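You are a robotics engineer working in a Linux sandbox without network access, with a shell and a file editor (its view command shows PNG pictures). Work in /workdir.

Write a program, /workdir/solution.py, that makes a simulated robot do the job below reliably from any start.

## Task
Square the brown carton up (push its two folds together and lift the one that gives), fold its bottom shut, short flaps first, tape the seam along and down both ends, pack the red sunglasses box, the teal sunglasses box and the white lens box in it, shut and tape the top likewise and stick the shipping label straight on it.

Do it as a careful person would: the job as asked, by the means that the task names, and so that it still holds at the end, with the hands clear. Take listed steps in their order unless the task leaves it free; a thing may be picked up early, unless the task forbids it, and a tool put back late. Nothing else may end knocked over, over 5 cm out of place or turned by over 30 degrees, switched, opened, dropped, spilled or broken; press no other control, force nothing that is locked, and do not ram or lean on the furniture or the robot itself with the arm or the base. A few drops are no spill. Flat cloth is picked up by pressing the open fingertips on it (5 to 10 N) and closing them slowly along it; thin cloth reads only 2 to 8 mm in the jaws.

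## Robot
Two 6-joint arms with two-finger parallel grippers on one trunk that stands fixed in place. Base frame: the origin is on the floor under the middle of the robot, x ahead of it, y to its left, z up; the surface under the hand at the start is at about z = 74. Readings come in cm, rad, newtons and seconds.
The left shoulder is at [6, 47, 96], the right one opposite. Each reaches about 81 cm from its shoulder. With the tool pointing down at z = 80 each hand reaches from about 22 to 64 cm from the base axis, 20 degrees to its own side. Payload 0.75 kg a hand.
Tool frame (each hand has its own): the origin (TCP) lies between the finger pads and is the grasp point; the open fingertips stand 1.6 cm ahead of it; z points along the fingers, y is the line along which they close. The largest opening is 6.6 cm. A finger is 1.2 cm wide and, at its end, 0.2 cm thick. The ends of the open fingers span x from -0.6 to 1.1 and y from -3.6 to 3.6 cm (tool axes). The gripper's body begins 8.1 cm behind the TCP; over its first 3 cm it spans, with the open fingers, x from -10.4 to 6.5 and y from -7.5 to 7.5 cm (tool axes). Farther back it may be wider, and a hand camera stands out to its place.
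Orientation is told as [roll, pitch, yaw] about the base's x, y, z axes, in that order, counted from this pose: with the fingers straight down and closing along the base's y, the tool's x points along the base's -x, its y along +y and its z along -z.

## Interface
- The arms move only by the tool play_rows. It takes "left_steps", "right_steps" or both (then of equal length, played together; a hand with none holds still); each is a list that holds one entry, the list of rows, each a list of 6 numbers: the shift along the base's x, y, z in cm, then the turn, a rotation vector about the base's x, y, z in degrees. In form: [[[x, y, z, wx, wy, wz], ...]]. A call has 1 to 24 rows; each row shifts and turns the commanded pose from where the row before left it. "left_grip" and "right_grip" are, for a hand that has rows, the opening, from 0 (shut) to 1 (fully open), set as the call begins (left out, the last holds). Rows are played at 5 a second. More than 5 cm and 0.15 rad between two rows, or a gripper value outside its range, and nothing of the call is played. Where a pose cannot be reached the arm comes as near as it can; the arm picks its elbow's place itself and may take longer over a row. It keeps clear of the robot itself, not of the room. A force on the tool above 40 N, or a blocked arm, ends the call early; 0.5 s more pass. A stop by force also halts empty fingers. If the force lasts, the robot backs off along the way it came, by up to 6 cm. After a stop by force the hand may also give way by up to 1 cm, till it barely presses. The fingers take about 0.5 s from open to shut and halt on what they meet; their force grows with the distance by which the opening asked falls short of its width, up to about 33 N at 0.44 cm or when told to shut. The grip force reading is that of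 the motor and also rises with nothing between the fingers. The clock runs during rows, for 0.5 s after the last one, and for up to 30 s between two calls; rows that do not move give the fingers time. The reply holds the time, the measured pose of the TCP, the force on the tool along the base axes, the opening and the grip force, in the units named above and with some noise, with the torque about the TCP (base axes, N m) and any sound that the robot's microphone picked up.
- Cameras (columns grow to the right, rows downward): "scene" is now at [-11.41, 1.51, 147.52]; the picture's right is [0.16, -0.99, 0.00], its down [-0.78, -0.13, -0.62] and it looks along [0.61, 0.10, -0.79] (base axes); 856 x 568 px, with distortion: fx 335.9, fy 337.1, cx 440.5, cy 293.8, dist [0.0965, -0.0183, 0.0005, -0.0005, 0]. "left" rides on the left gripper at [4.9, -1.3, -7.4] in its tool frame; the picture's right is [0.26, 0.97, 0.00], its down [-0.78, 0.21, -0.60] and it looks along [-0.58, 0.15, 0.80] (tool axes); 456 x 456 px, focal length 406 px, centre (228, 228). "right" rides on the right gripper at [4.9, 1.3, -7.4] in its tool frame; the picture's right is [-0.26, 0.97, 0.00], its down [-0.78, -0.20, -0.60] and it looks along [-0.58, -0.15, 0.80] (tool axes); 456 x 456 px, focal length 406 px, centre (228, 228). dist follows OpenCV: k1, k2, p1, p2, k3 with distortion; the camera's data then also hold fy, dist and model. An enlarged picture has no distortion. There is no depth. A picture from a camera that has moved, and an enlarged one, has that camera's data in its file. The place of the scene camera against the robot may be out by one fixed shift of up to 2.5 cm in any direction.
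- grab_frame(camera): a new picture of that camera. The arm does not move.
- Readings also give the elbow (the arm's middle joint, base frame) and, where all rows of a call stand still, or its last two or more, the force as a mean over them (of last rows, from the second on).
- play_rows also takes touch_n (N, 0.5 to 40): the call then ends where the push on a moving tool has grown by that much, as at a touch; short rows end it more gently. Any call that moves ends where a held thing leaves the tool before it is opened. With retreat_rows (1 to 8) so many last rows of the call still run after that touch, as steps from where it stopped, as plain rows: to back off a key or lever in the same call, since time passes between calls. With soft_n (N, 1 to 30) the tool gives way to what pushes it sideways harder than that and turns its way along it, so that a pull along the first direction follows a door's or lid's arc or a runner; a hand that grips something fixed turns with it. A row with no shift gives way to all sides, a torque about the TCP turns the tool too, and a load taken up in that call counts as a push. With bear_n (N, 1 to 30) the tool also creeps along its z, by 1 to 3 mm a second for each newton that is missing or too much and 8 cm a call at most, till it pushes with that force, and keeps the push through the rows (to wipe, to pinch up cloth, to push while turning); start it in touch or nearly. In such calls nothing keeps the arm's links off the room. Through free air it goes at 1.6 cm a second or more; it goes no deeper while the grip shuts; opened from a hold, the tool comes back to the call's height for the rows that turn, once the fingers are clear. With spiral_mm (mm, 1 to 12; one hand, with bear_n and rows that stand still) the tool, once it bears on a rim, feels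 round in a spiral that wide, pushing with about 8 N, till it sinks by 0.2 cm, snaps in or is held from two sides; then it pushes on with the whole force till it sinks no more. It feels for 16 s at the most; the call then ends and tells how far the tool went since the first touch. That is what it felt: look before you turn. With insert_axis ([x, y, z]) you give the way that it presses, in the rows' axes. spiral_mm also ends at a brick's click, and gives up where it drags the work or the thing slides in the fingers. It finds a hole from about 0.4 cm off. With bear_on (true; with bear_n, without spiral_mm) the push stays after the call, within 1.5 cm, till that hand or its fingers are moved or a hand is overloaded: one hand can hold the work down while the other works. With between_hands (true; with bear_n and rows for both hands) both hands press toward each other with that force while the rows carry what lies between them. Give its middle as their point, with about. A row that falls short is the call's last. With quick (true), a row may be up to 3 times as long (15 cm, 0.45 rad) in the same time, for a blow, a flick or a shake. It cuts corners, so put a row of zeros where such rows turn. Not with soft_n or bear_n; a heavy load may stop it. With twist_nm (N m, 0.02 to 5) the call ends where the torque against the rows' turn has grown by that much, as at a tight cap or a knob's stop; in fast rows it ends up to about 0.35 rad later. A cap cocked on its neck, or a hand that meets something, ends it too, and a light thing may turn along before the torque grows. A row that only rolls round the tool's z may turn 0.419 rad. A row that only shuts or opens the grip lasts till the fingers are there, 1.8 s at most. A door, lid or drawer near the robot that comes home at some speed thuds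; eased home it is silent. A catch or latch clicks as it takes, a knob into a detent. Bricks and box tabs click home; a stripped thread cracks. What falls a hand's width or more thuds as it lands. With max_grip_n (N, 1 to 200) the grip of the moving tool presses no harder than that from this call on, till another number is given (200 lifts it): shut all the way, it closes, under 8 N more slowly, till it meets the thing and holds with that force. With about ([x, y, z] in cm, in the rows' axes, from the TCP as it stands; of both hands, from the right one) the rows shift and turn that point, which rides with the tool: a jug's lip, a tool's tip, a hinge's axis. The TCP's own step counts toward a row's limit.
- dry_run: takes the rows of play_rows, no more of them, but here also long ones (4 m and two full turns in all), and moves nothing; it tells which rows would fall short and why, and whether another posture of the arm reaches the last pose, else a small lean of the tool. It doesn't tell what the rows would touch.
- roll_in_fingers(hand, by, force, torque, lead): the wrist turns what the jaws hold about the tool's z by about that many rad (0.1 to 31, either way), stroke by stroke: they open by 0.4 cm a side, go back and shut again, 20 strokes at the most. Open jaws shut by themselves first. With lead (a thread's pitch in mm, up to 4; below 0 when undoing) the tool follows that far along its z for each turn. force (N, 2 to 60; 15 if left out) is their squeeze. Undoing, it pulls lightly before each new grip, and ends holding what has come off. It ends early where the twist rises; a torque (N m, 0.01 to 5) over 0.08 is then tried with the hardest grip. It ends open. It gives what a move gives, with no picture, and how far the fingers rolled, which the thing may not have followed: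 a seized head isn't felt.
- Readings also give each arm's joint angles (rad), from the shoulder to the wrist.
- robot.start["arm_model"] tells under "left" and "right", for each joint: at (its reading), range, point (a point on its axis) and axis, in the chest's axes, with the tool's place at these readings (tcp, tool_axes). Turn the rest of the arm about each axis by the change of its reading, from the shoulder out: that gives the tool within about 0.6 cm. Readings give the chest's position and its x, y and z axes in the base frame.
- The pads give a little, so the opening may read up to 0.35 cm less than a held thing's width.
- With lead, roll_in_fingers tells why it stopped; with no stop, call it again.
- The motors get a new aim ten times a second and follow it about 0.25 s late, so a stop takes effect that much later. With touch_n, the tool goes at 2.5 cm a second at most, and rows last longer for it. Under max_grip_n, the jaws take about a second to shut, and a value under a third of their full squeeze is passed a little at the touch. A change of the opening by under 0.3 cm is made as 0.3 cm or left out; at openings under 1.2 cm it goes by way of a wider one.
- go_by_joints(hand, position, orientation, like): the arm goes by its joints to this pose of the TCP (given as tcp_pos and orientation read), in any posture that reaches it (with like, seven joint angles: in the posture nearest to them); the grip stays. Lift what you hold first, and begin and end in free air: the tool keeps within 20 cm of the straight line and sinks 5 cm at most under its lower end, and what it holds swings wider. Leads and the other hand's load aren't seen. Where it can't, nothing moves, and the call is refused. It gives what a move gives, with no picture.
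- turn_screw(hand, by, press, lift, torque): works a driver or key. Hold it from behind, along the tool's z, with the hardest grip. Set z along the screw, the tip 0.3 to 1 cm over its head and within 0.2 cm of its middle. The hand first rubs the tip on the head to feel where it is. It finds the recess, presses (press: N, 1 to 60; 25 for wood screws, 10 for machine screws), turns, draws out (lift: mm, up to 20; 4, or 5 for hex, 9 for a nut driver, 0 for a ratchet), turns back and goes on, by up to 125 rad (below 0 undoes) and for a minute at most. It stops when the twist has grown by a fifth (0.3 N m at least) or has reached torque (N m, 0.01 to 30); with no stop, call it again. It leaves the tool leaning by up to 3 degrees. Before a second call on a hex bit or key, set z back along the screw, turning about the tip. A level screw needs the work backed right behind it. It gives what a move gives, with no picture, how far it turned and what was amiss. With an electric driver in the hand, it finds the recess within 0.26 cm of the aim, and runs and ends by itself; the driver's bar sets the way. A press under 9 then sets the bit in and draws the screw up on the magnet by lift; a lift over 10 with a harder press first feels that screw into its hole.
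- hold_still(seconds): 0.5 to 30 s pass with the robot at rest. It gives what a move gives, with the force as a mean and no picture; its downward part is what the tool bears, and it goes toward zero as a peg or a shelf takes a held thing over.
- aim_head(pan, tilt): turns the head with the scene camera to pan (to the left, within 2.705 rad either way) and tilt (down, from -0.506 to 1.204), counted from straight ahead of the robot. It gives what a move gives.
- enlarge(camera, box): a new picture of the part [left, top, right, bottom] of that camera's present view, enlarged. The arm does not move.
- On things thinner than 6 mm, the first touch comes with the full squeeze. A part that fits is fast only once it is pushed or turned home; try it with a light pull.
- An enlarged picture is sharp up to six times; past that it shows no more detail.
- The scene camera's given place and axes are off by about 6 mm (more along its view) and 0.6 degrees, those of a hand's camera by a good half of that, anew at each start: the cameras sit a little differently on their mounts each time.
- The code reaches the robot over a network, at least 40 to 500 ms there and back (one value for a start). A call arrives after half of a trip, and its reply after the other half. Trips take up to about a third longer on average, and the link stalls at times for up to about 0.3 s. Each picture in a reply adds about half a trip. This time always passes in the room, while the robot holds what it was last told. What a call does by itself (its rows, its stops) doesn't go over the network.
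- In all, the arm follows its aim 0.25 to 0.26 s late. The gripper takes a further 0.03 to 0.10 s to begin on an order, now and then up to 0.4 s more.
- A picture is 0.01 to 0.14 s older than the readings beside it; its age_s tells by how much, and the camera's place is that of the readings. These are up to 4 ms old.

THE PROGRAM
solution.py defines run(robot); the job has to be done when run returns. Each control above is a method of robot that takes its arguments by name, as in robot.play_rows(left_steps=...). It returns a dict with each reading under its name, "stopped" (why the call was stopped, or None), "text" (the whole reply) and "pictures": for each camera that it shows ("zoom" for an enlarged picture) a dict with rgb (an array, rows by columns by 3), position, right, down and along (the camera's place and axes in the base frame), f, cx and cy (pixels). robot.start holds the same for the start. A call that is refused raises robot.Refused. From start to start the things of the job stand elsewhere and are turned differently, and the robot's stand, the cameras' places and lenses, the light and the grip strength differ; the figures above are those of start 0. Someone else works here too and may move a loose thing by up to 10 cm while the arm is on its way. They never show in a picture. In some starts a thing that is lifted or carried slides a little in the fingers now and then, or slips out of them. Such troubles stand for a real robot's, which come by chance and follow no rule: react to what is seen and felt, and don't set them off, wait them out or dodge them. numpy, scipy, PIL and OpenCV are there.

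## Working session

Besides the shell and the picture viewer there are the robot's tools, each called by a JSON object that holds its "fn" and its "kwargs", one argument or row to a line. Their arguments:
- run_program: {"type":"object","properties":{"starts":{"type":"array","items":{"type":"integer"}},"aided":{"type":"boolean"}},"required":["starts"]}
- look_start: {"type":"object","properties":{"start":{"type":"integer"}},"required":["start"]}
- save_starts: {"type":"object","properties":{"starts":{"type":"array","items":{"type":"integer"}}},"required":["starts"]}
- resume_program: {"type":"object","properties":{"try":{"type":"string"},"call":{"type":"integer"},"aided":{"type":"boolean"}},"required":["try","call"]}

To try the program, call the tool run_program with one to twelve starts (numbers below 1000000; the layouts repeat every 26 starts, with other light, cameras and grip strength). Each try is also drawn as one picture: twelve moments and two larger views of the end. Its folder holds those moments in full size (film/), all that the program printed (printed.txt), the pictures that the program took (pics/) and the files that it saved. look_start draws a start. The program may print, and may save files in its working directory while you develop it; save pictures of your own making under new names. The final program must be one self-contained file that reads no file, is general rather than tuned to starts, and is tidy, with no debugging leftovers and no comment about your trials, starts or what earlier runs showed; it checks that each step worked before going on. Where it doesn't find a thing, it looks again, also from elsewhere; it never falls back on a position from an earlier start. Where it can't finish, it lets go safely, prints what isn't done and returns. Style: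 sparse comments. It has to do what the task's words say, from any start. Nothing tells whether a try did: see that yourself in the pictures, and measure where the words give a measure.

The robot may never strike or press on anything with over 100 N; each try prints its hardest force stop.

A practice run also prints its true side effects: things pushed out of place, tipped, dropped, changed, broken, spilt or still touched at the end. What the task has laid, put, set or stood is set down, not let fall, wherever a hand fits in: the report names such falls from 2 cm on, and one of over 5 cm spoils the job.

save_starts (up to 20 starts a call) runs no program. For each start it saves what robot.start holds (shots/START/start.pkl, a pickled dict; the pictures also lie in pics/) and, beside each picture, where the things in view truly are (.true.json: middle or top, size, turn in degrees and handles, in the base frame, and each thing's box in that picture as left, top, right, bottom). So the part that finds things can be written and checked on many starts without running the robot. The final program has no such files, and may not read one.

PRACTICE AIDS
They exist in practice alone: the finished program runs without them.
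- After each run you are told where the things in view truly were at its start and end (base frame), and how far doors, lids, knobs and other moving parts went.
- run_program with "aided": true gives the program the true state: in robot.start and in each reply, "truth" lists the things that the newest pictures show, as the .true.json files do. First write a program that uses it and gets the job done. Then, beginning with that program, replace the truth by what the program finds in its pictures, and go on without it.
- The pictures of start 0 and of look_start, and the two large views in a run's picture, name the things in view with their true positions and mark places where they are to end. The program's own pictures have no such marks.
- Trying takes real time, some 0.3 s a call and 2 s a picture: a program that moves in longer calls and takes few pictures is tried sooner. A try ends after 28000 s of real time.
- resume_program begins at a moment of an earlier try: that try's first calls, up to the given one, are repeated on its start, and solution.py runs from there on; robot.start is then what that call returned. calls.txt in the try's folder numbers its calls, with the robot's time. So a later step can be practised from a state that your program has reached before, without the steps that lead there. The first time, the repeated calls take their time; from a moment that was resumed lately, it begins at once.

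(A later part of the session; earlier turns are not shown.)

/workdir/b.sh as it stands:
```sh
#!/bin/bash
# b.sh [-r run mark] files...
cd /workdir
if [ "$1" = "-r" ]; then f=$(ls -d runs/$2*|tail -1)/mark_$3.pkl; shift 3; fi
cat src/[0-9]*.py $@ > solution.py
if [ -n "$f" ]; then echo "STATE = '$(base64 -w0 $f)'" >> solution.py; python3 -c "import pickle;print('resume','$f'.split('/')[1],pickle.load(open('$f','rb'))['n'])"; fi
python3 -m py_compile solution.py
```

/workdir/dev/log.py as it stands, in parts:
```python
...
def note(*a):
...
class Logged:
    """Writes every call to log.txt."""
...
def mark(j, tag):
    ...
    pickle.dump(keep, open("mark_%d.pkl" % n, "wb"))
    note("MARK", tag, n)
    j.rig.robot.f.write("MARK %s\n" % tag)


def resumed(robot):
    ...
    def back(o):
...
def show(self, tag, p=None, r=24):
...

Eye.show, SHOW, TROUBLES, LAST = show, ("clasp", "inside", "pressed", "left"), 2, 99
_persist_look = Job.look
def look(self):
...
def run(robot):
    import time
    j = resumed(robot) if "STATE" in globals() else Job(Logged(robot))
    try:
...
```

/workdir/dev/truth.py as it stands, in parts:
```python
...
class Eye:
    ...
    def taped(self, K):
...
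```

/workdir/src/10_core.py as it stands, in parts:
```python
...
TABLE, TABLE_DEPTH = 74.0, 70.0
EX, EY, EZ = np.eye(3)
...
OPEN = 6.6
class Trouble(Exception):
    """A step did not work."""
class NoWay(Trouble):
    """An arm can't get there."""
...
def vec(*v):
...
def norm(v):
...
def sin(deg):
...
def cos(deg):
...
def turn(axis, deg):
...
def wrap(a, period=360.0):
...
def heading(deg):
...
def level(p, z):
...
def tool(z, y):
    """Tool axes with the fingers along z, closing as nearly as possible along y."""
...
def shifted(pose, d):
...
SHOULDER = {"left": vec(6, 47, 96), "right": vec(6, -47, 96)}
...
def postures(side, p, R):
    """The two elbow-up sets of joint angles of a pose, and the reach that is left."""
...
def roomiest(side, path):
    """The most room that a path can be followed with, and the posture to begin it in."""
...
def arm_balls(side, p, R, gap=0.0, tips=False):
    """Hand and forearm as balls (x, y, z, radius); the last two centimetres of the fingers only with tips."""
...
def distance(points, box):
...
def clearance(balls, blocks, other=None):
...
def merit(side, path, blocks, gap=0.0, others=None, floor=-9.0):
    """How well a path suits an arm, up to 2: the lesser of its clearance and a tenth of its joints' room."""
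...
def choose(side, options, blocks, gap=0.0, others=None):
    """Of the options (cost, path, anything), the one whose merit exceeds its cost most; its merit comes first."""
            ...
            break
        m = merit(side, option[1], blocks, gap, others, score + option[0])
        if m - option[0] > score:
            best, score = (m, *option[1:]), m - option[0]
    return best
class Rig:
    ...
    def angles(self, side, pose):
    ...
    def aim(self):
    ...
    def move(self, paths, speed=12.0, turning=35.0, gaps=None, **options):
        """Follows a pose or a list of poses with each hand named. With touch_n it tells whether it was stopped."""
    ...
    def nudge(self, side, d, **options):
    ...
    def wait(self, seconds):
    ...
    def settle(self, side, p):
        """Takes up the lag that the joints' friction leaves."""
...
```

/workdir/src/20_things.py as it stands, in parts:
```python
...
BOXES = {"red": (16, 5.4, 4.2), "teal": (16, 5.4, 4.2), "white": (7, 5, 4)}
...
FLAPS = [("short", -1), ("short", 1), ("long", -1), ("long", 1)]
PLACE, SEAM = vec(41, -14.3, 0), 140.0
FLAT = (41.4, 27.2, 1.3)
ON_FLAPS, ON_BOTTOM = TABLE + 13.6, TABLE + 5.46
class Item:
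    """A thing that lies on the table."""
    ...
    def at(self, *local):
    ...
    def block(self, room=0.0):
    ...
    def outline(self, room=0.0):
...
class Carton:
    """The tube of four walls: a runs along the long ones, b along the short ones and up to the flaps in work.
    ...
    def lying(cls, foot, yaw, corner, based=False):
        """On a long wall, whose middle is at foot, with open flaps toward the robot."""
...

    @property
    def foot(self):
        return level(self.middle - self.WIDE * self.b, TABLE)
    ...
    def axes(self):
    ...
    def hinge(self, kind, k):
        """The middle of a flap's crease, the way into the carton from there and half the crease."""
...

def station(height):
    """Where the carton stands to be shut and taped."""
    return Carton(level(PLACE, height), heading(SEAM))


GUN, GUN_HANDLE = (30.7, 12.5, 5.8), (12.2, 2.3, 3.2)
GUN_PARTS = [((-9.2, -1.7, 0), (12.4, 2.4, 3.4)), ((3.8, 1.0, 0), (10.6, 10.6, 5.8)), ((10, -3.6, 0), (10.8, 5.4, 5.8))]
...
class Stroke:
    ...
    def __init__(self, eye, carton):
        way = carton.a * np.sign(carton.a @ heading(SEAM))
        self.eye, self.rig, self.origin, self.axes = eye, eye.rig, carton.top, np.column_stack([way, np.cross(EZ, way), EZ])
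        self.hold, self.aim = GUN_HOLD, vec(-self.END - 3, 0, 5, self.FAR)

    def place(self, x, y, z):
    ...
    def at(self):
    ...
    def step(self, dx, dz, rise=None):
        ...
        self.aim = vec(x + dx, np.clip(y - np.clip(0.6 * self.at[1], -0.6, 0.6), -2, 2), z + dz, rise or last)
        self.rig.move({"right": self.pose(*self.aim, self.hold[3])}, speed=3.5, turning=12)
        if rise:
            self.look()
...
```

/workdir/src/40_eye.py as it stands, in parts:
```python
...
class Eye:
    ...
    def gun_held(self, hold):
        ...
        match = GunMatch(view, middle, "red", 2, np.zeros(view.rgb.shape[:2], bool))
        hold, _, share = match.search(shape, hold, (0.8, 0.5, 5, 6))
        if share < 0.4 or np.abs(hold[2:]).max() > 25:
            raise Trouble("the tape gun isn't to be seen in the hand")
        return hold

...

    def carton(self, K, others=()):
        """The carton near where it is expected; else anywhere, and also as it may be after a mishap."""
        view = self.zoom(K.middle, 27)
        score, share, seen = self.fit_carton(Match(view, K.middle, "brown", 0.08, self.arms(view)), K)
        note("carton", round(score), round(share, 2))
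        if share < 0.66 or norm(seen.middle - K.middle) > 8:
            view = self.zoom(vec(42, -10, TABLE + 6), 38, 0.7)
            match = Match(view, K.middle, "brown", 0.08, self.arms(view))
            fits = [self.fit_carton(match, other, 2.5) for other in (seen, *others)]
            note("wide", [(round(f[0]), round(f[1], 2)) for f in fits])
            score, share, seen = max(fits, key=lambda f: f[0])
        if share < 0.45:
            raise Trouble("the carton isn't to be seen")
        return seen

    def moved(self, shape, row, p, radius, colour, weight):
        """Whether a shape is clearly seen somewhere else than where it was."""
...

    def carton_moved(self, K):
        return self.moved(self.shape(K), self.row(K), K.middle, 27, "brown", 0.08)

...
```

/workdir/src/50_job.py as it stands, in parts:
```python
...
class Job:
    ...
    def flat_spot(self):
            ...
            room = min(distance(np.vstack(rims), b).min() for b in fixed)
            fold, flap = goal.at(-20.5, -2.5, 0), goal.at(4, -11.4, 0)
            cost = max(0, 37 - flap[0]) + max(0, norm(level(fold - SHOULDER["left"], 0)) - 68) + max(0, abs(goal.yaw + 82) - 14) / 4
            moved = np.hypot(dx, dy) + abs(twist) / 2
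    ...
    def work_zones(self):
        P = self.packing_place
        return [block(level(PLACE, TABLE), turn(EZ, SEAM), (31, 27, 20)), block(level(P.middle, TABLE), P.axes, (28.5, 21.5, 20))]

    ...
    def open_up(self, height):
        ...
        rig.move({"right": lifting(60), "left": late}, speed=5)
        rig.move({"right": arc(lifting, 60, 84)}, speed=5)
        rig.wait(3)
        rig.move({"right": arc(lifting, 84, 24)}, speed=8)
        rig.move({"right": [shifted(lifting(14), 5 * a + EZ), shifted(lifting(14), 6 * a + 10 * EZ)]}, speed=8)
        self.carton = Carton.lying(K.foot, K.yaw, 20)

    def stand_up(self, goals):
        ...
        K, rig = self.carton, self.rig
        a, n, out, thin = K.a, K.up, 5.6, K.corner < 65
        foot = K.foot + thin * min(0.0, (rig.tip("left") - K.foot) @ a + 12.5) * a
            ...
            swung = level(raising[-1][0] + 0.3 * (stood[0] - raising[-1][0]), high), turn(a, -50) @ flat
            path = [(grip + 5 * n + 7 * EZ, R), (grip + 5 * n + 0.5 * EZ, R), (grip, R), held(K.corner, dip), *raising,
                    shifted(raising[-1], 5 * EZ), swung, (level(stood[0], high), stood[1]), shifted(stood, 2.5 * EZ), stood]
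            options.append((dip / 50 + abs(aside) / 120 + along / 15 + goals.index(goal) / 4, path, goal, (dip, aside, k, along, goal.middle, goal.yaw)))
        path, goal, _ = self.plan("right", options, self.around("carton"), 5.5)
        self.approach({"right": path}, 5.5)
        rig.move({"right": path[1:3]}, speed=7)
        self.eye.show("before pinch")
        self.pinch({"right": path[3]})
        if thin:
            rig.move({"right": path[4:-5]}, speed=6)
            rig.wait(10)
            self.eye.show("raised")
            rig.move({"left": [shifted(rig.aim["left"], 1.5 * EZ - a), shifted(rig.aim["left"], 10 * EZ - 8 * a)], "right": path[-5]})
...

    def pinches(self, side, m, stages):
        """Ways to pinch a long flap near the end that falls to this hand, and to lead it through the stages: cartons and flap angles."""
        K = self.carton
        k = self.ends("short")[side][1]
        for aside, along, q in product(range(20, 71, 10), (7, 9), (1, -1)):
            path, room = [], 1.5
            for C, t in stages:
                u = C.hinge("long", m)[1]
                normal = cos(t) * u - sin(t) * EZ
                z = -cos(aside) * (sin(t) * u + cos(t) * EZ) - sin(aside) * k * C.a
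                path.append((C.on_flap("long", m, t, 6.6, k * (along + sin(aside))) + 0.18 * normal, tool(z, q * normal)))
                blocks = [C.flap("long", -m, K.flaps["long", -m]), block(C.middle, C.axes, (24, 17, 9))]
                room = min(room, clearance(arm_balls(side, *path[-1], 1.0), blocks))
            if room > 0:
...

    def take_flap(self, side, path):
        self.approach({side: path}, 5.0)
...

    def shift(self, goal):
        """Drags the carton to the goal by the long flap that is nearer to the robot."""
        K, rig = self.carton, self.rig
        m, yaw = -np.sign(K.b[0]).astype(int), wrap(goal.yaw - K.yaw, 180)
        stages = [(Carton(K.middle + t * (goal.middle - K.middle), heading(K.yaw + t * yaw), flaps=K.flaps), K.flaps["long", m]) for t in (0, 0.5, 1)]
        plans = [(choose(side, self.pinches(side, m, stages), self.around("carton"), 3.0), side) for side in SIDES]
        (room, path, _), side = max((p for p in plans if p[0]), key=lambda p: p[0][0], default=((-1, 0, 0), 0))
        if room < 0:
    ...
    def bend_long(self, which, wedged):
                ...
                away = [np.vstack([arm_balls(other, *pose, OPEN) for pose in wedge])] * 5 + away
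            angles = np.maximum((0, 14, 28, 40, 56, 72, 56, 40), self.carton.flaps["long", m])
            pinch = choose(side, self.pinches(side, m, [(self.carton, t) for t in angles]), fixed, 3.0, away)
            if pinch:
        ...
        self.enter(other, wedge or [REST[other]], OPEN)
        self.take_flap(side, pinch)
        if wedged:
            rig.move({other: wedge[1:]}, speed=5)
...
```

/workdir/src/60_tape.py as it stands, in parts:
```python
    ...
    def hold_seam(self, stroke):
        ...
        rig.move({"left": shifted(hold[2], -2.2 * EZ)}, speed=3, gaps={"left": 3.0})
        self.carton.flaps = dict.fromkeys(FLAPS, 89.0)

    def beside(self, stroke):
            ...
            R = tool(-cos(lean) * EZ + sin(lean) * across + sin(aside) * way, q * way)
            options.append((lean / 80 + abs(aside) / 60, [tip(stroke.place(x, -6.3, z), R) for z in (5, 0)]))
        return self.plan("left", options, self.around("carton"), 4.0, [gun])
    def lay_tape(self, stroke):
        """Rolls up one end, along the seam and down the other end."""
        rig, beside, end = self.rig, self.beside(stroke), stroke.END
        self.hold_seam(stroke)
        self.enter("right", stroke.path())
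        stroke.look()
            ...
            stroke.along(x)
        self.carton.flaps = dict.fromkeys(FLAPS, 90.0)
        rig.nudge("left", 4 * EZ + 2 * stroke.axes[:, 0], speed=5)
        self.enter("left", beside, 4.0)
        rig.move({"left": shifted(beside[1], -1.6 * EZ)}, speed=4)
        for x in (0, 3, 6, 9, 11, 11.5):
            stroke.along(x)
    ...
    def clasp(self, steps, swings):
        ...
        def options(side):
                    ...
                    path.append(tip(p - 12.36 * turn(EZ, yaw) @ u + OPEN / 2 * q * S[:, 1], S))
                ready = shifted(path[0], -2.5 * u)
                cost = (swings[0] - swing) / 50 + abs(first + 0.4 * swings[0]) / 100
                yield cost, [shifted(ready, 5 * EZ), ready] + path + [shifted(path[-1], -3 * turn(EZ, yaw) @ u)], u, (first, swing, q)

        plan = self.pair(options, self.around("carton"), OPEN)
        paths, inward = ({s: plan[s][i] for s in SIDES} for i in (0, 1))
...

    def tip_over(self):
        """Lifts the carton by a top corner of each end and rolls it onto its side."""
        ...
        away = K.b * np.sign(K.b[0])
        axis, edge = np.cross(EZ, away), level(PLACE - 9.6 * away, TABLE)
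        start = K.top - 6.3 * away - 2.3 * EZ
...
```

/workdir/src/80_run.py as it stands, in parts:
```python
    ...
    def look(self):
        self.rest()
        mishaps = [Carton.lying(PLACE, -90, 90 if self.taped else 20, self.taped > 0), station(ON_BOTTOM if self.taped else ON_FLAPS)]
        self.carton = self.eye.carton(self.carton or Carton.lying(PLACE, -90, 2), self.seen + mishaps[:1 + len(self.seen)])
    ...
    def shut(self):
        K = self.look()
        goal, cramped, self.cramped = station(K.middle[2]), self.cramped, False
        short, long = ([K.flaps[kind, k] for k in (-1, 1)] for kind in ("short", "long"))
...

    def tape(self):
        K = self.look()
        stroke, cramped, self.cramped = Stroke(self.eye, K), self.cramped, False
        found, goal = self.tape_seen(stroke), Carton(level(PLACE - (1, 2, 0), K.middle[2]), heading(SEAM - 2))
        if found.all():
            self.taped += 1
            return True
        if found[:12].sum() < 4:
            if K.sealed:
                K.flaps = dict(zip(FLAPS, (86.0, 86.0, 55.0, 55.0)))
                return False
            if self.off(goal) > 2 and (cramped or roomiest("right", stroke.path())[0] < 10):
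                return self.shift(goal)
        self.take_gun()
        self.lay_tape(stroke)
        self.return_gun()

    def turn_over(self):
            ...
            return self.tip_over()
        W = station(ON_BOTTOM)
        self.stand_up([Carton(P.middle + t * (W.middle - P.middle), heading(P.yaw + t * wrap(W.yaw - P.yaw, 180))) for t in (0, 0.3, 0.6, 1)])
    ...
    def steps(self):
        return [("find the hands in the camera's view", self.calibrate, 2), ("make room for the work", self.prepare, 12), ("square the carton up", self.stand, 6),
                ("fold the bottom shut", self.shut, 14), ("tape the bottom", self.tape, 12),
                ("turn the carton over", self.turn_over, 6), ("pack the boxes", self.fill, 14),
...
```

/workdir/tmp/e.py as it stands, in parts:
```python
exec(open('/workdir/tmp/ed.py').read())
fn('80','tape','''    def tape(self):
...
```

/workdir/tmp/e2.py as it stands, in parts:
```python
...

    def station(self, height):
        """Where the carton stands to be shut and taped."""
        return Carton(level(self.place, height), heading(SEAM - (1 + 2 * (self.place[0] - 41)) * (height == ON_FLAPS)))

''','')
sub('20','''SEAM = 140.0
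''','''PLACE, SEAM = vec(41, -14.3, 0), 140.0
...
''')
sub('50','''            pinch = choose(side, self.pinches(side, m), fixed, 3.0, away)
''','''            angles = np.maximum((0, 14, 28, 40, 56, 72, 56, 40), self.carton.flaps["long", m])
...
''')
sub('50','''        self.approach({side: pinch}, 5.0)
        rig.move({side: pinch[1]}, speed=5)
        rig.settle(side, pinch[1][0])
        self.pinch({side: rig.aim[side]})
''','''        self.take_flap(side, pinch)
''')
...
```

View /workdir/tmp/m.png

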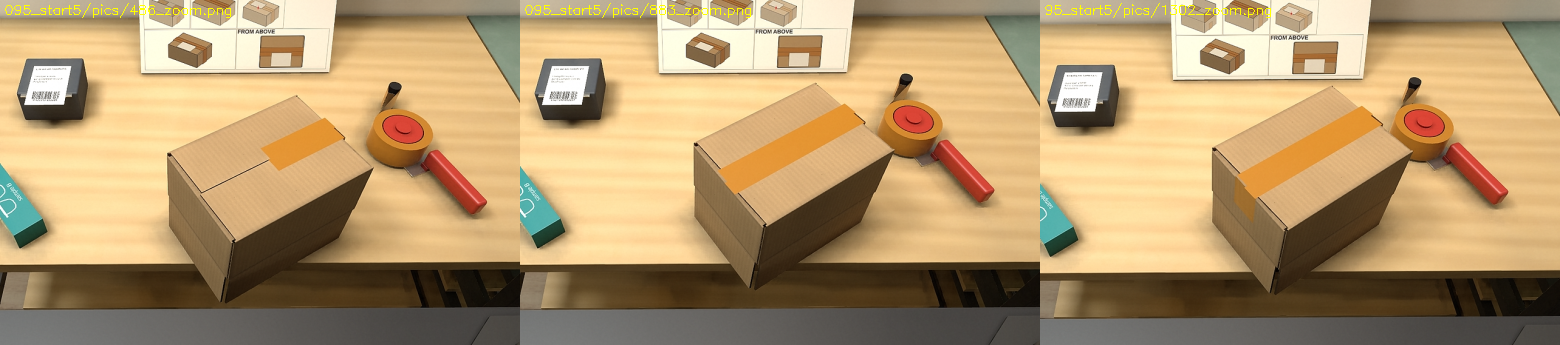

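```bash
cd /workdir
cat > tmp/e1.py <<'E'
exec(open('/workdir/tmp/ed.py').read())
sub('10','''        m = merit(side, option[1], blocks, gap, others, score + option[0])
        if m - option[0] > score:
            best, score = (m, *option[1:]), m - option[0]''','''        m = merit(side, option[1], blocks, gap, others, score + option[0])
        if m - option[0] - 3 * (m < 0) > score:
            best, score = (m, *option[1:]), m - option[0] - 3 * (m < 0)''')
sub('20','PLACE, SEAM = vec(41, -14.3, 0), 140.0','PLACE, SEAM = vec(38.5, -15.8, 0), 142.0')
sub('20','''def station(height):
    """Where the carton stands to be shut and taped."""
    return Carton(level(PLACE, height), heading(SEAM))


''','')
sub('20','''        way = carton.a * np.sign(carton.a @ heading(SEAM))
        self.eye, self.rig, self.origin, self.axes = eye, eye.rig, carton.top, np.column_stack([way, np.cross(EZ, way), EZ])
        self.hold, self.aim = GUN_HOLD, vec(-self.END - 3, 0, 5, self.FAR)
''','''        self.eye, self.rig = eye, eye.rig
        self.hold, self.aim = GUN_HOLD, vec(-self.END - 3, 0, 5, self.FAR)
        self.follow(carton)

    def follow(self, carton):
        way = carton.a * np.sign(carton.a @ heading(SEAM))
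        self.origin, self.axes = carton.top, np.column_stack([way, np.cross(EZ, way), EZ])
''')
sub('20','''        self.rig.move({"right": self.pose(*self.aim, self.hold[3])}, speed=3.5, turning=12)
''','''        pose = self.pose(*self.aim, self.hold[3])
        if postures("right", *pose)[1] < -1:
            raise NoWay("the seam runs out of reach")
        self.rig.move({"right": pose}, speed=3.5, turning=12)
''')
sub('40','''        hold, _, share = match.search(shape, hold, (0.8, 0.5, 5, 6))
        if share < 0.4 or np.abs(hold[2:]).max() > 25:
            raise Trouble("the tape gun isn't to be seen in the hand")
        return hold''','''        seen, _, share = match.search(shape, hold, (0.8, 0.5, 5, 6))
        note("held", seen, share)
        return seen if share > 0.4 and np.abs(seen[2:]).max() < 25 else hold''')
fn('40','carton','''
    def carton(self, K, others=()):
        """The carton near where it is expected; else anywhere, and also as it may be after a mishap if that fits much better."""
        view = self.zoom(K.middle, 27)
        score, share, seen = self.fit_carton(Match(view, K.middle, "brown", 0.08, self.arms(view)), K)
        note("carton", round(score), round(share, 2))
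        if share < (0.48 if K.sealed else 0.62) or norm(seen.middle - K.middle) > 8:
            view = self.zoom(vec(42, -10, TABLE + 6), 38, 0.7)
            match = Match(view, K.middle, "brown", 0.08, self.arms(view))
            fits = [self.fit_carton(match, other, 2.5) for other in (seen, *others)]
            note("wide", [(round(f[0]), round(f[1], 2)) for f in fits])
            score, share, seen = max(fits, key=lambda f: f[0] * (1.25 if f is fits[0] else 1))
        if share < 0.4:
            raise Trouble("the carton isn't to be seen")
        return seen
''')
fn('40','moved','''
    def moved(self, shape, row, p, radius, colour, weight, least=1.3):
        """The new row of a shape that is clearly seen somewhere else than where it was, else None."""
        view, fixed = self.zoom(p, radius), [0] * (len(row) - 3)
        match = Match(view, p, colour, weight, self.arms(view))
        q, score, _ = match.search(shape, row, [4, 4, 10] + fixed, 1500)
        here = match.search(shape, row, [0.2, 0.2, 0.5] + fixed, 30)[1]
        note("moved?", colour, (q - row)[:3], round(score), round(here))
        return tuple(q) if norm((q - row)[:3] / (1, 1, 4)) > least and score > here + 0.3 * least * radius else None
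''')
sub('40','''    def carton_moved(self, K):
        return self.moved(self.shape(K), self.row(K), K.middle, 27, "brown", 0.08)''','''    def carton_moved(self, K, least=1.3):
        return self.moved(self.shape(K), self.row(K), K.middle, 27, "brown", 0.08, least)''')
sub('50','''    @property
    def packing_place(self):''','''    def station(self, height):
        """Where the carton stands to be shut and taped."""
        return Carton(vec(max(PLACE[0], self.near + 11), PLACE[1], height), heading(SEAM))

    @property
    def packing_place(self):''')
sub('50','''        P = self.packing_place
        return [block(level(PLACE, TABLE), turn(EZ, SEAM), (31, 27, 20)), block(level(P.middle, TABLE), P.axes, (28.5, 21.5, 20))]''','''        W, P = self.station(TABLE), self.packing_place
        return [block(W.middle + EY, W.axes, (31, 27, 20)), block(level(P.middle, TABLE), P.axes, (28.5, 21.5, 20))]''')
sub('50','''arc(lifting, 60, 84)}, speed=5)
        rig.wait(3)
        rig.move({"right": arc(lifting, 84, 24)}, speed=8)''','''arc(lifting, 60, 86)}, speed=5)
        rig.wait(10)
        rig.move({"right": arc(lifting, 86, 24)}, speed=8)''')
sub('50','Carton.lying(K.foot, K.yaw, 20)','Carton.lying(K.foot, K.yaw, 24)')
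sub('50','options.append((dip / 50 + abs(aside) / 120','options.append((dip / 12 + abs(aside) / 120')
sub('50','''        path, goal, _ = self.plan("right", options, self.around("carton"), 5.5)
        self.approach({"right": path}, 5.5)
        rig.move({"right": path[1:3]}, speed=7)
        self.eye.show("before pinch")
        self.pinch({"right": path[3]})''','''        path, goal, _ = self.plan("right", options, self.around("carton"), OPEN)
        self.approach({"right": path}, OPEN)
        rig.move({"right": path[1]}, speed=7)
        rig.settle("right", path[1][0])
        lag = rig.aim["right"][0] - path[1][0]
        rig.move({"right": shifted(path[2], lag)}, speed=5)
        self.eye.show("before pinch")
        self.pinch({"right": shifted(path[3], lag)})''')
sub('50','(grip + 5 * n + 0.5 * EZ, R)','(grip + 5 * n, R)')
sub('50','''            rig.wait(10)
            self.eye.show("raised")''','''            rig.wait(3)
            self.eye.show("raised")''')
fn('50','shift','')
sub('50','''    def pinches(self, side, m, stages):
        """Ways to pinch a long flap near the end that falls to this hand, and to lead it through the stages: cartons and flap angles."""
        K = self.carton
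        k = self.ends("short")[side][1]
        for aside, along, q in product(range(20, 71, 10), (7, 9), (1, -1)):
            path, room = [], 1.5
            for C, t in stages:
                u = C.hinge("long", m)[1]
                normal = cos(t) * u - sin(t) * EZ
                z = -cos(aside) * (sin(t) * u + cos(t) * EZ) - sin(aside) * k * C.a
                path.append((C.on_flap("long", m, t, 6.6, k * (along + sin(aside))) + 0.18 * normal, tool(z, q * normal)))
                blocks = [C.flap("long", -m, K.flaps["long", -m]), block(C.middle, C.axes, (24, 17, 9))]
''','''    def pinches(self, side, m):
        """Ways to pinch a long flap near the end that falls to this hand, and to bend it in and back."""
        K = self.carton
        k, u = self.ends("short")[side][1], K.hinge("long", m)[1]
        blocks = [K.flap("long", -m, K.flaps["long", -m]), block(K.middle, K.axes, (24, 17, 9))]
        for aside, along, q in product(range(20, 71, 10), (7, 9), (1, -1)):
            path, room = [], 1.5
            for t in np.maximum((0, 14, 28, 40, 56, 72, 56, 40), K.flaps["long", m]):
                normal = cos(t) * u - sin(t) * EZ
                z = -cos(aside) * (sin(t) * u + cos(t) * EZ) - sin(aside) * k * K.a
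                path.append((K.on_flap("long", m, t, 6.6, k * (along + sin(aside))) + 0.18 * normal, tool(z, q * normal)))
''')
fn('50','take_flap','')
sub('50','''            angles = np.maximum((0, 14, 28, 40, 56, 72, 56, 40), self.carton.flaps["long", m])
            pinch = choose(side, self.pinches(side, m, [(self.carton, t) for t in angles]), fixed, 3.0, away)''','''            pinch = choose(side, self.pinches(side, m), fixed, 3.0, away)''')
sub('50','''        self.take_flap(side, pinch)
''','''        self.approach({side: pinch}, 5.0)
        rig.move({side: pinch[1]}, speed=5)
        rig.settle(side, pinch[1][0])
        self.pinch({side: rig.aim[side]})
''')
sub('60','''        self.carton.flaps = dict.fromkeys(FLAPS, 89.0)
''','''        self.keep_track(stroke)

    def keep_track(self, stroke):
        """Follows the carton, whose flaps are shut now, if it has given way to a hand."""
        K = self.carton
        K.flaps = dict.fromkeys(FLAPS, 90.0)
        q = self.eye.carton_moved(K, 0.7)
        if q:
            self.carton = Carton(level(q, K.middle[2]), heading(q[2]), EZ, K.corner, K.flaps)
            stroke.follow(self.carton)
''')
sub('60','''        rig, beside, end = self.rig, self.beside(stroke), stroke.END
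        self.hold_seam(stroke)
''','''        rig, end = self.rig, stroke.END
        self.hold_seam(stroke)
        beside = self.beside(stroke)
''')
sub('60','''        self.carton.flaps = dict.fromkeys(FLAPS, 90.0)
        rig.nudge("left", 4 * EZ + 2 * stroke.axes[:, 0], speed=5)
        self.enter("left", beside, 4.0)
        rig.move({"left": shifted(beside[1], -1.6 * EZ)}, speed=4)
        for x in (0, 3, 6, 9, 11, 11.5):''','''        rig.move({"left": [shifted(rig.aim["left"], 4 * EZ), shifted(rig.aim["left"], 8 * EZ + 2 * stroke.axes[:, 0])]}, speed=6)
        self.enter("left", beside, 4.0)
        rig.move({"left": shifted(beside[1], -1.4 * EZ)}, speed=4)
        self.keep_track(stroke)
        for x in (-3, 0, 3, 6, 9, 11, 11.5):''')
sub('60','for z in (5, 0)]))','for z in (6.5, 0)]))')
sub('60','''                ready = shifted(path[0], -2.5 * u)
                cost = (swings[0] - swing) / 50 + abs(first + 0.4 * swings[0]) / 100
                yield cost, [shifted(ready, 5 * EZ), ready] + path + [shifted(path[-1], -3 * turn(EZ, yaw) @ u)], u, (first, swing, q)
''','''                cost = (swings[0] - swing) / 50 + abs(first + 0.4 * swings[0]) / 100
                ready = [shifted(path[0], 4 * EZ - 5.5 * u), shifted(path[0], -2.5 * u)]
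                yield cost, ready + path + [shifted(path[-1], -4.5 * turn(EZ, yaw) @ u)], u, (first, swing, q)
''')
sub('60','''    def tip_over(self):''','''    def shift(self, goal):
        K = self.carton
        start, end, yaw = K.top - 3 * EZ, goal.top - 3 * EZ, wrap(goal.yaw - K.yaw, 180)
        self.clasp([(start, 0, 0), (start + 2.5 * EZ, 0, 0), (end + 2.5 * EZ, yaw, 0), (end, yaw, 0)], (0,))
        self.carton = Carton(goal.middle, heading(K.yaw + yaw), EZ, K.corner, K.flaps)

    def tip_over(self):''')
sub('60','level(PLACE - 9.6 * away, TABLE)','vec(41, -14.3, TABLE) - 9.6 * away')
sub('80','90 if self.taped else 20, self.taped > 0), station(','90 if self.taped else 20, self.taped > 0), self.station(')
sub('80','goal, cramped, self.cramped = station(','goal, cramped, self.cramped = self.station(')
sub('80','W = station(','W = self.station(')
fn('80','tape','''
    def tape(self):
        K = self.look()
        stroke, cramped, self.cramped = Stroke(self.eye, K), self.cramped, False
        found, goal = self.tape_seen(stroke), self.station(K.middle[2])
        if found.all():
            self.taped += 1
            return True
        if K.sealed and found[:12].sum() < 4:
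            K.flaps = dict(zip(FLAPS, (86.0, 86.0, 55.0, 55.0)))
            return False
        if self.off(goal) > 2 and (cramped or roomiest("right", stroke.path())[0] < 10):
            return self.shift(goal)
        self.take_gun()
        self.lay_tape(stroke)
        self.return_gun()
''')
sub('80','self.tape, 12','self.tape, 7',2)
E
python3 tmp/e1.py && ./b.sh dev/log.py && cat > tmp/s2.py <<'E'
exec(open('/workdir/tmp/off.py').read())
for near,foot,yaw in ((22,(45,-18),-90),(27,(50.8,-5.7),-90),(19,(48,-12),-75),(24,(46,-15),-96)):
    j=job(near,40); j.carton=Carton.lying(vec(*foot,0),yaw,24); j.rig.tip=lambda s,K=j.carton:K.foot-12.5*K.a
    t=time.time(); room(j.stand_up,[Carton(vec(max(38, near + 13), y, ON_FLAPS), heading(yaw), corner=45) for y, yaw in ((-5, -62), (-7, -50), (-2, -76), (-5, -76))]); print(N[-1],round(time.time()-t,1))
for H in (ON_FLAPS,ON_BOTTOM):
  for p,yaw in (((40,-10),-44),((37,-15),-58),((44,-20),-55),((42,-8),-25),((35,-4),-70),((38.5,-13),-40)):
    j=job(25,40); j.carton=Carton(vec(*p,H),heading(yaw),flaps=dict(zip(FLAPS,(86,86,55,55)))); room(j.shift,j.station(H)); a=N[-1]
    room(j.tip_over) ; print(p,yaw,a,N[-1] if H==ON_FLAPS else '')
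E
python3 tmp/s2.py; cat src/70_label.py
```

```text
('plan', 'right', 1.6, (36, 60, 1, -5, array([38. , -5. , 87.6]), -62.0)) 1.0
('plan', 'right', 1.75, (12, 60, -1, -5, array([40. , -2. , 87.6]), -76.0)) 0.4
('plan', 'right', 1.75, (12, 60, 1, -5, array([38. , -5. , 87.6]), -62.0)) 0.3
('plan', 'right', 1.69, (44, 60, -1, -5, array([38. , -5. , 87.6]), -62.0)) 1.3
(40, -10) -44 ('pair', 2.0, [(0, 0, 1), (-15, 0, 1)]) ('pair', 1.46, [(-60, 60, 1), (-60, 30, 1)])
(37, -15) -58 ('pair', 2.0, [(-15, 0, 1), (-15, 0, 1)]) ('pair', 1.81, [(-30, 75, -1), (-60, 45, 1)])
(44, -20) -55 ('pair', 2.0, [(-15, 0, 1), (-15, 0, 1)]) ('pair', 1.97, [(-15, 75, -1), (-60, 45, 1)])
(42, -8) -25 ('pair', -0.68, [(0, 0, 1), (-60, 0, 1)]) ('pair', -5.83, [(-15, 75, -1), (-60, 30, 1)])
(35, -4) -70 ('pair', 1.96, [(-45, 0, 1), (-15, 0, 1)]) ('pair', 1.61, [(-45, 75, 1), (-60, 75, 1)])
(38.5, -13) -40 ('pair', 1.86, [(0, 0, 1), (-15, 0, 1)]) ('pair', 0.23, [(-30, 30, 1), (-60, 30, 1)])
(40, -10) -44 ('pair', 1.9, [(0, 0, -1), (-30, 0, 1)]) 
(37, -15) -58 ('pair', 1.83, [(-15, 0, -1), (-30, 0, 1)]) 
(44, -20) -55 ('pair', 1.83, [(-15, 0, -1), (-30, 0, 1)]) 
(42, -8) -25 ('pair', -0.93, [(0, 0, -1), (-60, 0, 1)]) 
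(35, -4) -70 ('pair', 1.32, [(-15, 0, -1), (-30, 0, 1)]) 
(38.5, -13) -40 ('pair', 2.0, [(0, 0, -1), (-30, 0, 1)]) 

    # ------------------------------------------------------------ the label

    def label_place(self, k):
        """On one of the long top flaps, along the seam."""
        K = self.carton
        goal = Item(K.top, K.yaw + 180 * (cos(K.yaw - SEAM) > 0), LABEL)
        goal.centre = K.top + 4.0 * k * goal.axes[:, 1]
        return goal

    def pressing(self, goal, others=None):
        options = []
        for lean, aside, q in product((10, 20, 30, 40), range(-30, 31, 15), (1, -1)):
            R = tool(-cos(lean) * EZ - sin(lean) * goal.axes[:, 0] + sin(aside) * goal.axes[:, 1], q * goal.axes[:, 1])
            options.append((abs(lean - 20) / 60 + abs(aside) / 20, [tip(goal.at(x, 0, z), R) for x, z in ((4, 7), (2.5, 0), (-4.5, 0))]))
        return self.plan("right", options, self.around("carton"), 4.0, others)

    def take_label(self, label, goal):
        """Pinches the label's free end and draws it off the feeder. Gives the hand's turn against the label."""
        rig, way = self.rig, label.axes[:, 0]
        grip = level(label.at(-4.6, 0, 0), LABEL_HEIGHT)
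        options = []
        for aside, q, dip in product((0, -15, 15, -30, 30), (1, -1), (18, 25)):
            hold = tool(heading(aside), q * EZ)
            R = label.axes @ turn(EY, dip) @ hold
            path = [tip(grip - back * way + up * EZ, R) for back, up in ((5, 8), (4, 0), (0, 0), (4, 3), (8, 10))]
            path += [tip(goal.at(-4.4, 0, z), goal.axes @ turn(EY, 30) @ hold) for z in (14, 0)]
            options.append((abs(aside) / 30 + dip / 50, path, hold, (aside, q, dip)))
        path, hold, _ = self.plan("left", options, self.around("carton"), 3.0)
        self.enter("left", path, 3.5)
        rig.move({"left": path[1]}, speed=6)
        rig.settle("left", path[1][0])
        rig.nudge("left", 4 * way, speed=4)
        rig.grip("left", 0, max_grip_n=200)
        self.eye.show("pinched", grip, 9)
        rig.move({"left": path[3:5]}, speed=3)
        return hold

    def lay_label(self, goal, hold):
        """Lets the label's far end down first, and holds that while the finger comes off the glue."""
        rig, way = self.rig, goal.axes[:, 0]

        def held(droop):
            return tip(goal.at(5.6 - 10 * cos(droop), 0, 10 * sin(droop)), goal.axes @ turn(EY, 30) @ hold)

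        press = self.pressing(goal, [arm_balls("left", *held(8), 3.0)] * 2 + [arm_balls("left", *REST["left"])])
        self.approach({"left": [shifted(held(45), 6 * EZ), held(5)]}, None)
        rig.move({"left": shifted(held(45), 2.5 * EZ)}, speed=4)
        rig.settle("left", held(45)[0] + 2.5 * EZ)
        lag = level(rig.aim["left"][0] - held(45)[0], 0)
        rig.move({"left": [shifted(held(t), lag) for t in (45, 32, 20, 10)]}, speed=2.5)
        self.enter("right", press, 4.0)
        rig.move({"right": shifted(press[1], 2 * EZ)}, speed=5)
        rig.touch("right", -4 * EZ)
        rig.nudge("right", -1.6 * EZ, speed=3)
        self.eye.show("pressed", goal.centre, 10)
        rig.grip("left", 1.5)
        rig.nudge("left", -4.5 * way, speed=2)
        self.eye.show("left", goal.centre, 10)
        rig.nudge("left", -3 * way + 6 * EZ, speed=6)
        rig.nudge("right", 7 * EZ, speed=6)

    def rub_label(self, label):
        rig, press = self.rig, self.pressing(label)
        self.approach({"right": press}, 4.0)
        rig.move({"right": tip(label.at(4.5, 0, 2), press[1][1])}, speed=6)
        rig.touch("right", -4 * EZ)
        depth = rig.tip("right")[2] - label.centre[2] - 1.5
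        rig.move({"right": [tip(label.at(x, 0, depth + z), press[1][1]) for x in np.linspace(4.5, -4.5, 5) for z in (3.5, 0, 0, 3.5)]}, speed=4)
        rig.nudge("right", 5 * EZ)
```

```bash
cd /workdir && cat > tmp/s3.py <<'E'
exec(open('/workdir/tmp/off.py').read())
def grab(j,K,near):
    j.carton=K; j.rig.tip=lambda s:K.foot-12.5*K.a; O=[]
    def plan(side,options,blocks,gap): O.extend([options,blocks]); raise Planned()
    j.plan=plan
    try: j.stand_up([Carton(vec(max(38, near + 13), y, ON_FLAPS), heading(yaw), corner=45) for y, yaw in ((-5, -62), (-7, -50), (-2, -76), (-5, -76))])
    except Planned: return O
if __name__=='__main__':
  j=job(22,40); options,blocks=grab(j,Carton.lying(vec(45,-18,0),-90,24),22)
  for c,path,goal,tag in options:
    if tag[0] in (12,20,28) and tag[1] in (30,45,60) and tag[2]==1 and tag[5]==-62:
        print(tag[:3],np.round([clearance(arm_balls('right',*p,OPEN),blocks) for p in path[:6]],1),[round(roomiest('right',path[:n])[0]) for n in (1,3,5,8,10,13)],postures('right',*path[2])[0][0].round())
  for x in (42,46,50,54):
    out=[]
    for y in (-20,-16,-12,-8,-4):
      r=[]
      for yaw in (-96,-85,-72):
        j=job(22,40); options,blocks=grab(j,Carton.lying(vec(x,y,0),yaw,24),22); b=choose('right',options,blocks,OPEN); r.append('%2d'%(b[-1][0] if b[0]>0 else 99))
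      out.append(' '.join(r))
    print(x,' | '.join(out))
E
python3 tmp/s3.py
```

```text
(12, 30, 1) [-1.9 -2.4 -1.9 -0.7  2.3  4.4] [8, 1, 1, 1, -6, -36] [  37.   45.  157. -174.  102.  -82.]
(12, 45, 1) [-1.  -2.6 -0.3  0.3  3.3  4.7] [8, 8, 8, -9, -16, -16] [ 17.  46. 155. 151. 100. -92.]
(12, 60, 1) [ 3.2 -1.3  1.8  2.9  5.4  7.9] [15, 15, 15, 15, 15, 15] [  4.  46. 148. 123.  92. -91.]
(20, 30, 1) [-1.9 -1.9  0.6  2.1  2.7  4.4] [8, 6, 6, 6, 6, -36] [  35.   37.  159. -177.   89.  -79.]
(20, 45, 1) [-0.4 -1.   1.1  2.7  4.6  4.7] [8, 8, 8, 1, -16, -16] [ 16.  40. 156. 150.  90. -84.]
(20, 60, 1) [ 3.6 -0.5  2.5  4.5  6.3  7.9] [14, 14, 14, 14, 14, 14] [  3.  42. 149. 123.  86. -82.]
(28, 30, 1) [-1.5 -1.5  2.8  3.4  3.1  4.4] [9, 9, 9, 9, 9, -36] [ 33.  29. 159. 180.  74. -75.]
(28, 45, 1) [0.4 0.4 3.  5.5 5.2 4.7] [9, 9, 9, 9, -16, -16] [ 15.  34. 156. 148.  79. -75.]
(28, 60, 1) [3.6 0.7 3.3 6.  7.2 7.9] [15, 15, 15, 15, 15, 15] [  3.  38. 149. 122.  80. -72.]
42 99 36 12 | 99 36 12 | 99 36 12 | 99 36 12 | 99 36 12
46 36 12 12 | 36 12 12 | 44 12 12 | 36 12 12 | 28 12 12
50 12 12 12 | 12 12 12 | 12 12 12 | 12 12 12 | 12 12 12
54 12 12 12 | 12 12 12 | 12 12 12 | 12 12 12 | 12 12 12
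```

```bash
cd /workdir && python3 - <<'E'
exec(open('/workdir/tmp/ed.py').read())
sub('50','K.a, K.up, 5.6, K.corner < 65','K.a, K.up, 6.2, K.corner < 65')
sub('50','[(grip + 5 * n + 7 * EZ, R), (grip + 5 * n, R)','[(grip + 4.3 * n + 7 * EZ, R), (grip + 4.3 * n, R)')
sub('50','cost = max(0, 37 - flap[0]) + max(0, norm(level(fold - SHOULDER["left"], 0)) - 68) + max(0, abs(goal.yaw + 82) - 14) / 4','cost = max(0, 37.5 - flap[0]) + max(0, norm(level(fold - SHOULDER["left"], 0)) - 68) + max(0, abs(goal.yaw + 80) - 12) / 4')
E
sed -i 's/for x in (42,46,50,54)/for x in (42,44,46)/; s/if tag\[0\] in (12,20,28)/if 0 and tag[0] in (12,20,28)/' tmp/s3.py; python3 tmp/s3.py; ./b.sh dev/log.py; python3 - <<'E'
import json,glob
for n in range(13):
    f=glob.glob('/workdir/shots/%d/**/*scene*.true.json'%n,recursive=True)
    T=json.load(open(f[0])); T=T if isinstance(T,list) else T.get('things',T)
    print(n,' '.join('%s(%d,%d,%d)'%(t['name'].split()[-2 if 'box' in t['name'] else -1][:4] if 'box' not in t['name'] else t['name'][:3],*t['centre'][:2],t.get('yaw',0)) for t in T if 'centre' in t and 'flap' not in t['name'] and 'wall' not in t['name']))
E
```

```text
42 99 36 12 | 99 36 12 | 99 36 12 | 99 36 12 | 99 36 12
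44 60 28 12 | 60 28 12 | 60 28 12 | 60 28 12 | 60 28 12
46 36 12 12 | 36 12 12 | 36 12 12 | 36 12 12 | 28 12 12
0 cart(41,-1,-74) red(32,24,-107) tea(43,33,93) whi(50,18,160) labe(62,30,-75) feed(65,31,-75)
1 cart(34,-12,-76) red(41,8,13) tea(43,19,9) whi(59,5,-164) labe(58,22,-93) feed(60,22,-93)
2 red(45,10,15) tea(38,22,147) whi(49,-1,169) labe(64,10,-74) gun(47,-55,5) leaf(79,-33,-94)
3 cart(36,-19,-96) red(41,1,-11) tea(32,22,84) whi(60,-5,81) labe(50,18,-101) feed(52,17,-101) leaf(76,-23,-88)
4 red(37,0,-27) tea(41,16,-28) whi(53,-1,95) labe(57,12,-73) leaf(75,-19,-91) feed(59,13,-73) gun(48,-63,20)
5 cart(49,-6,-90) red(38,12,-156) tea(40,28,39) whi(66,11,-141) labe(65,24,-90) feed(68,24,-90)
6 red(35,15,-17) tea(34,31,171) whi(56,9,125) labe(56,26,-102) feed(59,26,-102) leaf(75,-10,-84)
7 red(37,12,-19) tea(42,31,-176) whi(57,9,-144) labe(60,25,-78) feed(63,26,-78)
8 cart(34,-18,-81) red(54,15,93) tea(35,6,-70) whi(50,1,-177) labe(63,13,-93) leaf(77,-37,-91) gun(46,-63,18)
9 cart(32,-13,-91) red(34,13,162) tea(34,27,-138) whi(53,3,58) labe(59,19,-89) feed(62,19,-89)
10 cart(41,-16,-64) red(39,10,24) tea(40,24,176) whi(60,2,22) labe(62,14,-83) feed(65,14,-83) gun(49,-54,16)
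11 cart(52,-16,-96) red(36,0,5) tea(33,21,29) whi(53,3,-3) labe(60,14,-90)
12 red(52,-5,14) tea(33,7,-60) whi(45,10,35) labe(62,12,-87)
```

```bash
cd /workdir && ls runs/095_start3/mark* | tr '\n' ' '; cat > tmp/f1.py <<'E'
exec(open('/workdir/tmp/off.py').read())
j=from_mark('095_start3',207); K=j.carton; g=j.flat_spot(); print(j.near,j.edge,K.middle,K.yaw,g.centre,g.yaw,j.items['gun'].centre,j.items['feeder'].centre)
for dx,dy,tw in ((0,0,0),(2,0,0),(4,0,0),(4,2,5),(2,4,10),(4,6,10)):
    goal=Item(K.middle+(dx,dy,0),K.yaw+tw,FLAT); print(dx,dy,tw,[round(distance(goal.outline(),b).min(),1) for b in j.around('carton',*BOXES)],goal.at(4,-11.4,0),norm(level(goal.at(-20.5,-2.5,0)-SHOULDER['left'],0)))
E
python3 tmp/f1.py
```

```text
runs/095_start3/mark_0.pkl runs/095_start3/mark_107.pkl runs/095_start3/mark_138.pkl runs/095_start3/mark_172.pkl runs/095_start3/mark_194.pkl runs/095_start3/mark_207.pkl runs/095_start3/mark_254.pkl runs/095_start3/mark_298.pkl runs/095_start3/mark_326.pkl runs/095_start3/mark_79.pkl 20.25 35.0 [ 46.9 -26.5  74.7] -91.42991199205665 [ 46.9 -26.5  74.7] -91.42991199205665 [ 46.9 -55.9  76.9] [51.8 17.7 77.8]
0 0 0 [15.8, 51.2, 21.6, 3.6, 21.2, 58.4, 6.7, 2.3, 11.6, 16.8] [ 35.4 -30.2  74.7] 65.6766580330469
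2 0 0 [17.8, 52.0, 23.5, 1.8, 19.2, 58.4, 7.1, 2.5, 10.9, 17.3] [ 37.4 -30.2  74.7] 66.88127794010144
4 0 0 [19.8, 53.0, 25.4, -0.1, 17.2, 58.4, 7.5, 2.9, 10.5, 17.1] [ 39.4 -30.2  74.7] 68.12332396039123
4 2 5 [19.0, 51.4, 26.8, -0.8, 16.5, 58.4, 8.6, 5.2, 12.5, 14.4] [ 39.8 -29.2  74.7] 65.64208681012835
2 4 10 [15.4, 49.3, 26.2, -0.5, 16.8, 58.4, 9.6, 7.4, 14.7, 10.5] [ 38.2 -28.1  74.7] 62.076471655732995
4 6 10 [17.4, 48.4, 28.4, -2.4, 14.8, 58.4, 12.0, 8.9, 16.9, 9.1] [ 40.2 -26.1  74.7] 61.74767443352233
```

```bash
cd /workdir && python3 - <<'E'
exec(open('/workdir/tmp/ed.py').read())
sub('50','fold, flap = goal.at(-20.5, -2.5, 0), goal.at(4, -11.4, 0)','fold, hand = goal.at(-20.5, -2.5, 0), goal.at(9, -23, 0)')
sub('50','cost = max(0, 37.5 - flap[0]) +','cost = 1.5 * max(0, 25 - hand[0]) +')
sub('50','K.a, K.up, 6.2, K.corner < 65','K.a, K.up, 5.8, K.corner < 65')
sub('50','[(grip + 4.3 * n + 7 * EZ, R), (grip + 4.3 * n, R)','[(grip + 4.6 * n + 7 * EZ, R), (grip + 4.6 * n, R)')
sub('dev/log.py','''    j = resumed(robot) if "STATE" in globals() else Job(Logged(robot))''','''    j = resumed(robot) if "STATE" in globals() and robot.start["clock"] > 1 else Job(Logged(robot))''')
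sub('dev/log.py','''    note("MARK", tag, n)''','''    note("MARK", tag, n, "t=%.0f" % j.rig.state["clock"])''')
sub('dev/log.py','("clasp", "inside", "pressed", "left"), 2, 99','("clasp", "inside", "left", "before pinch", "taped"), 2, 99')
E
./b.sh dev/log.py
```

```text
(no output)
```

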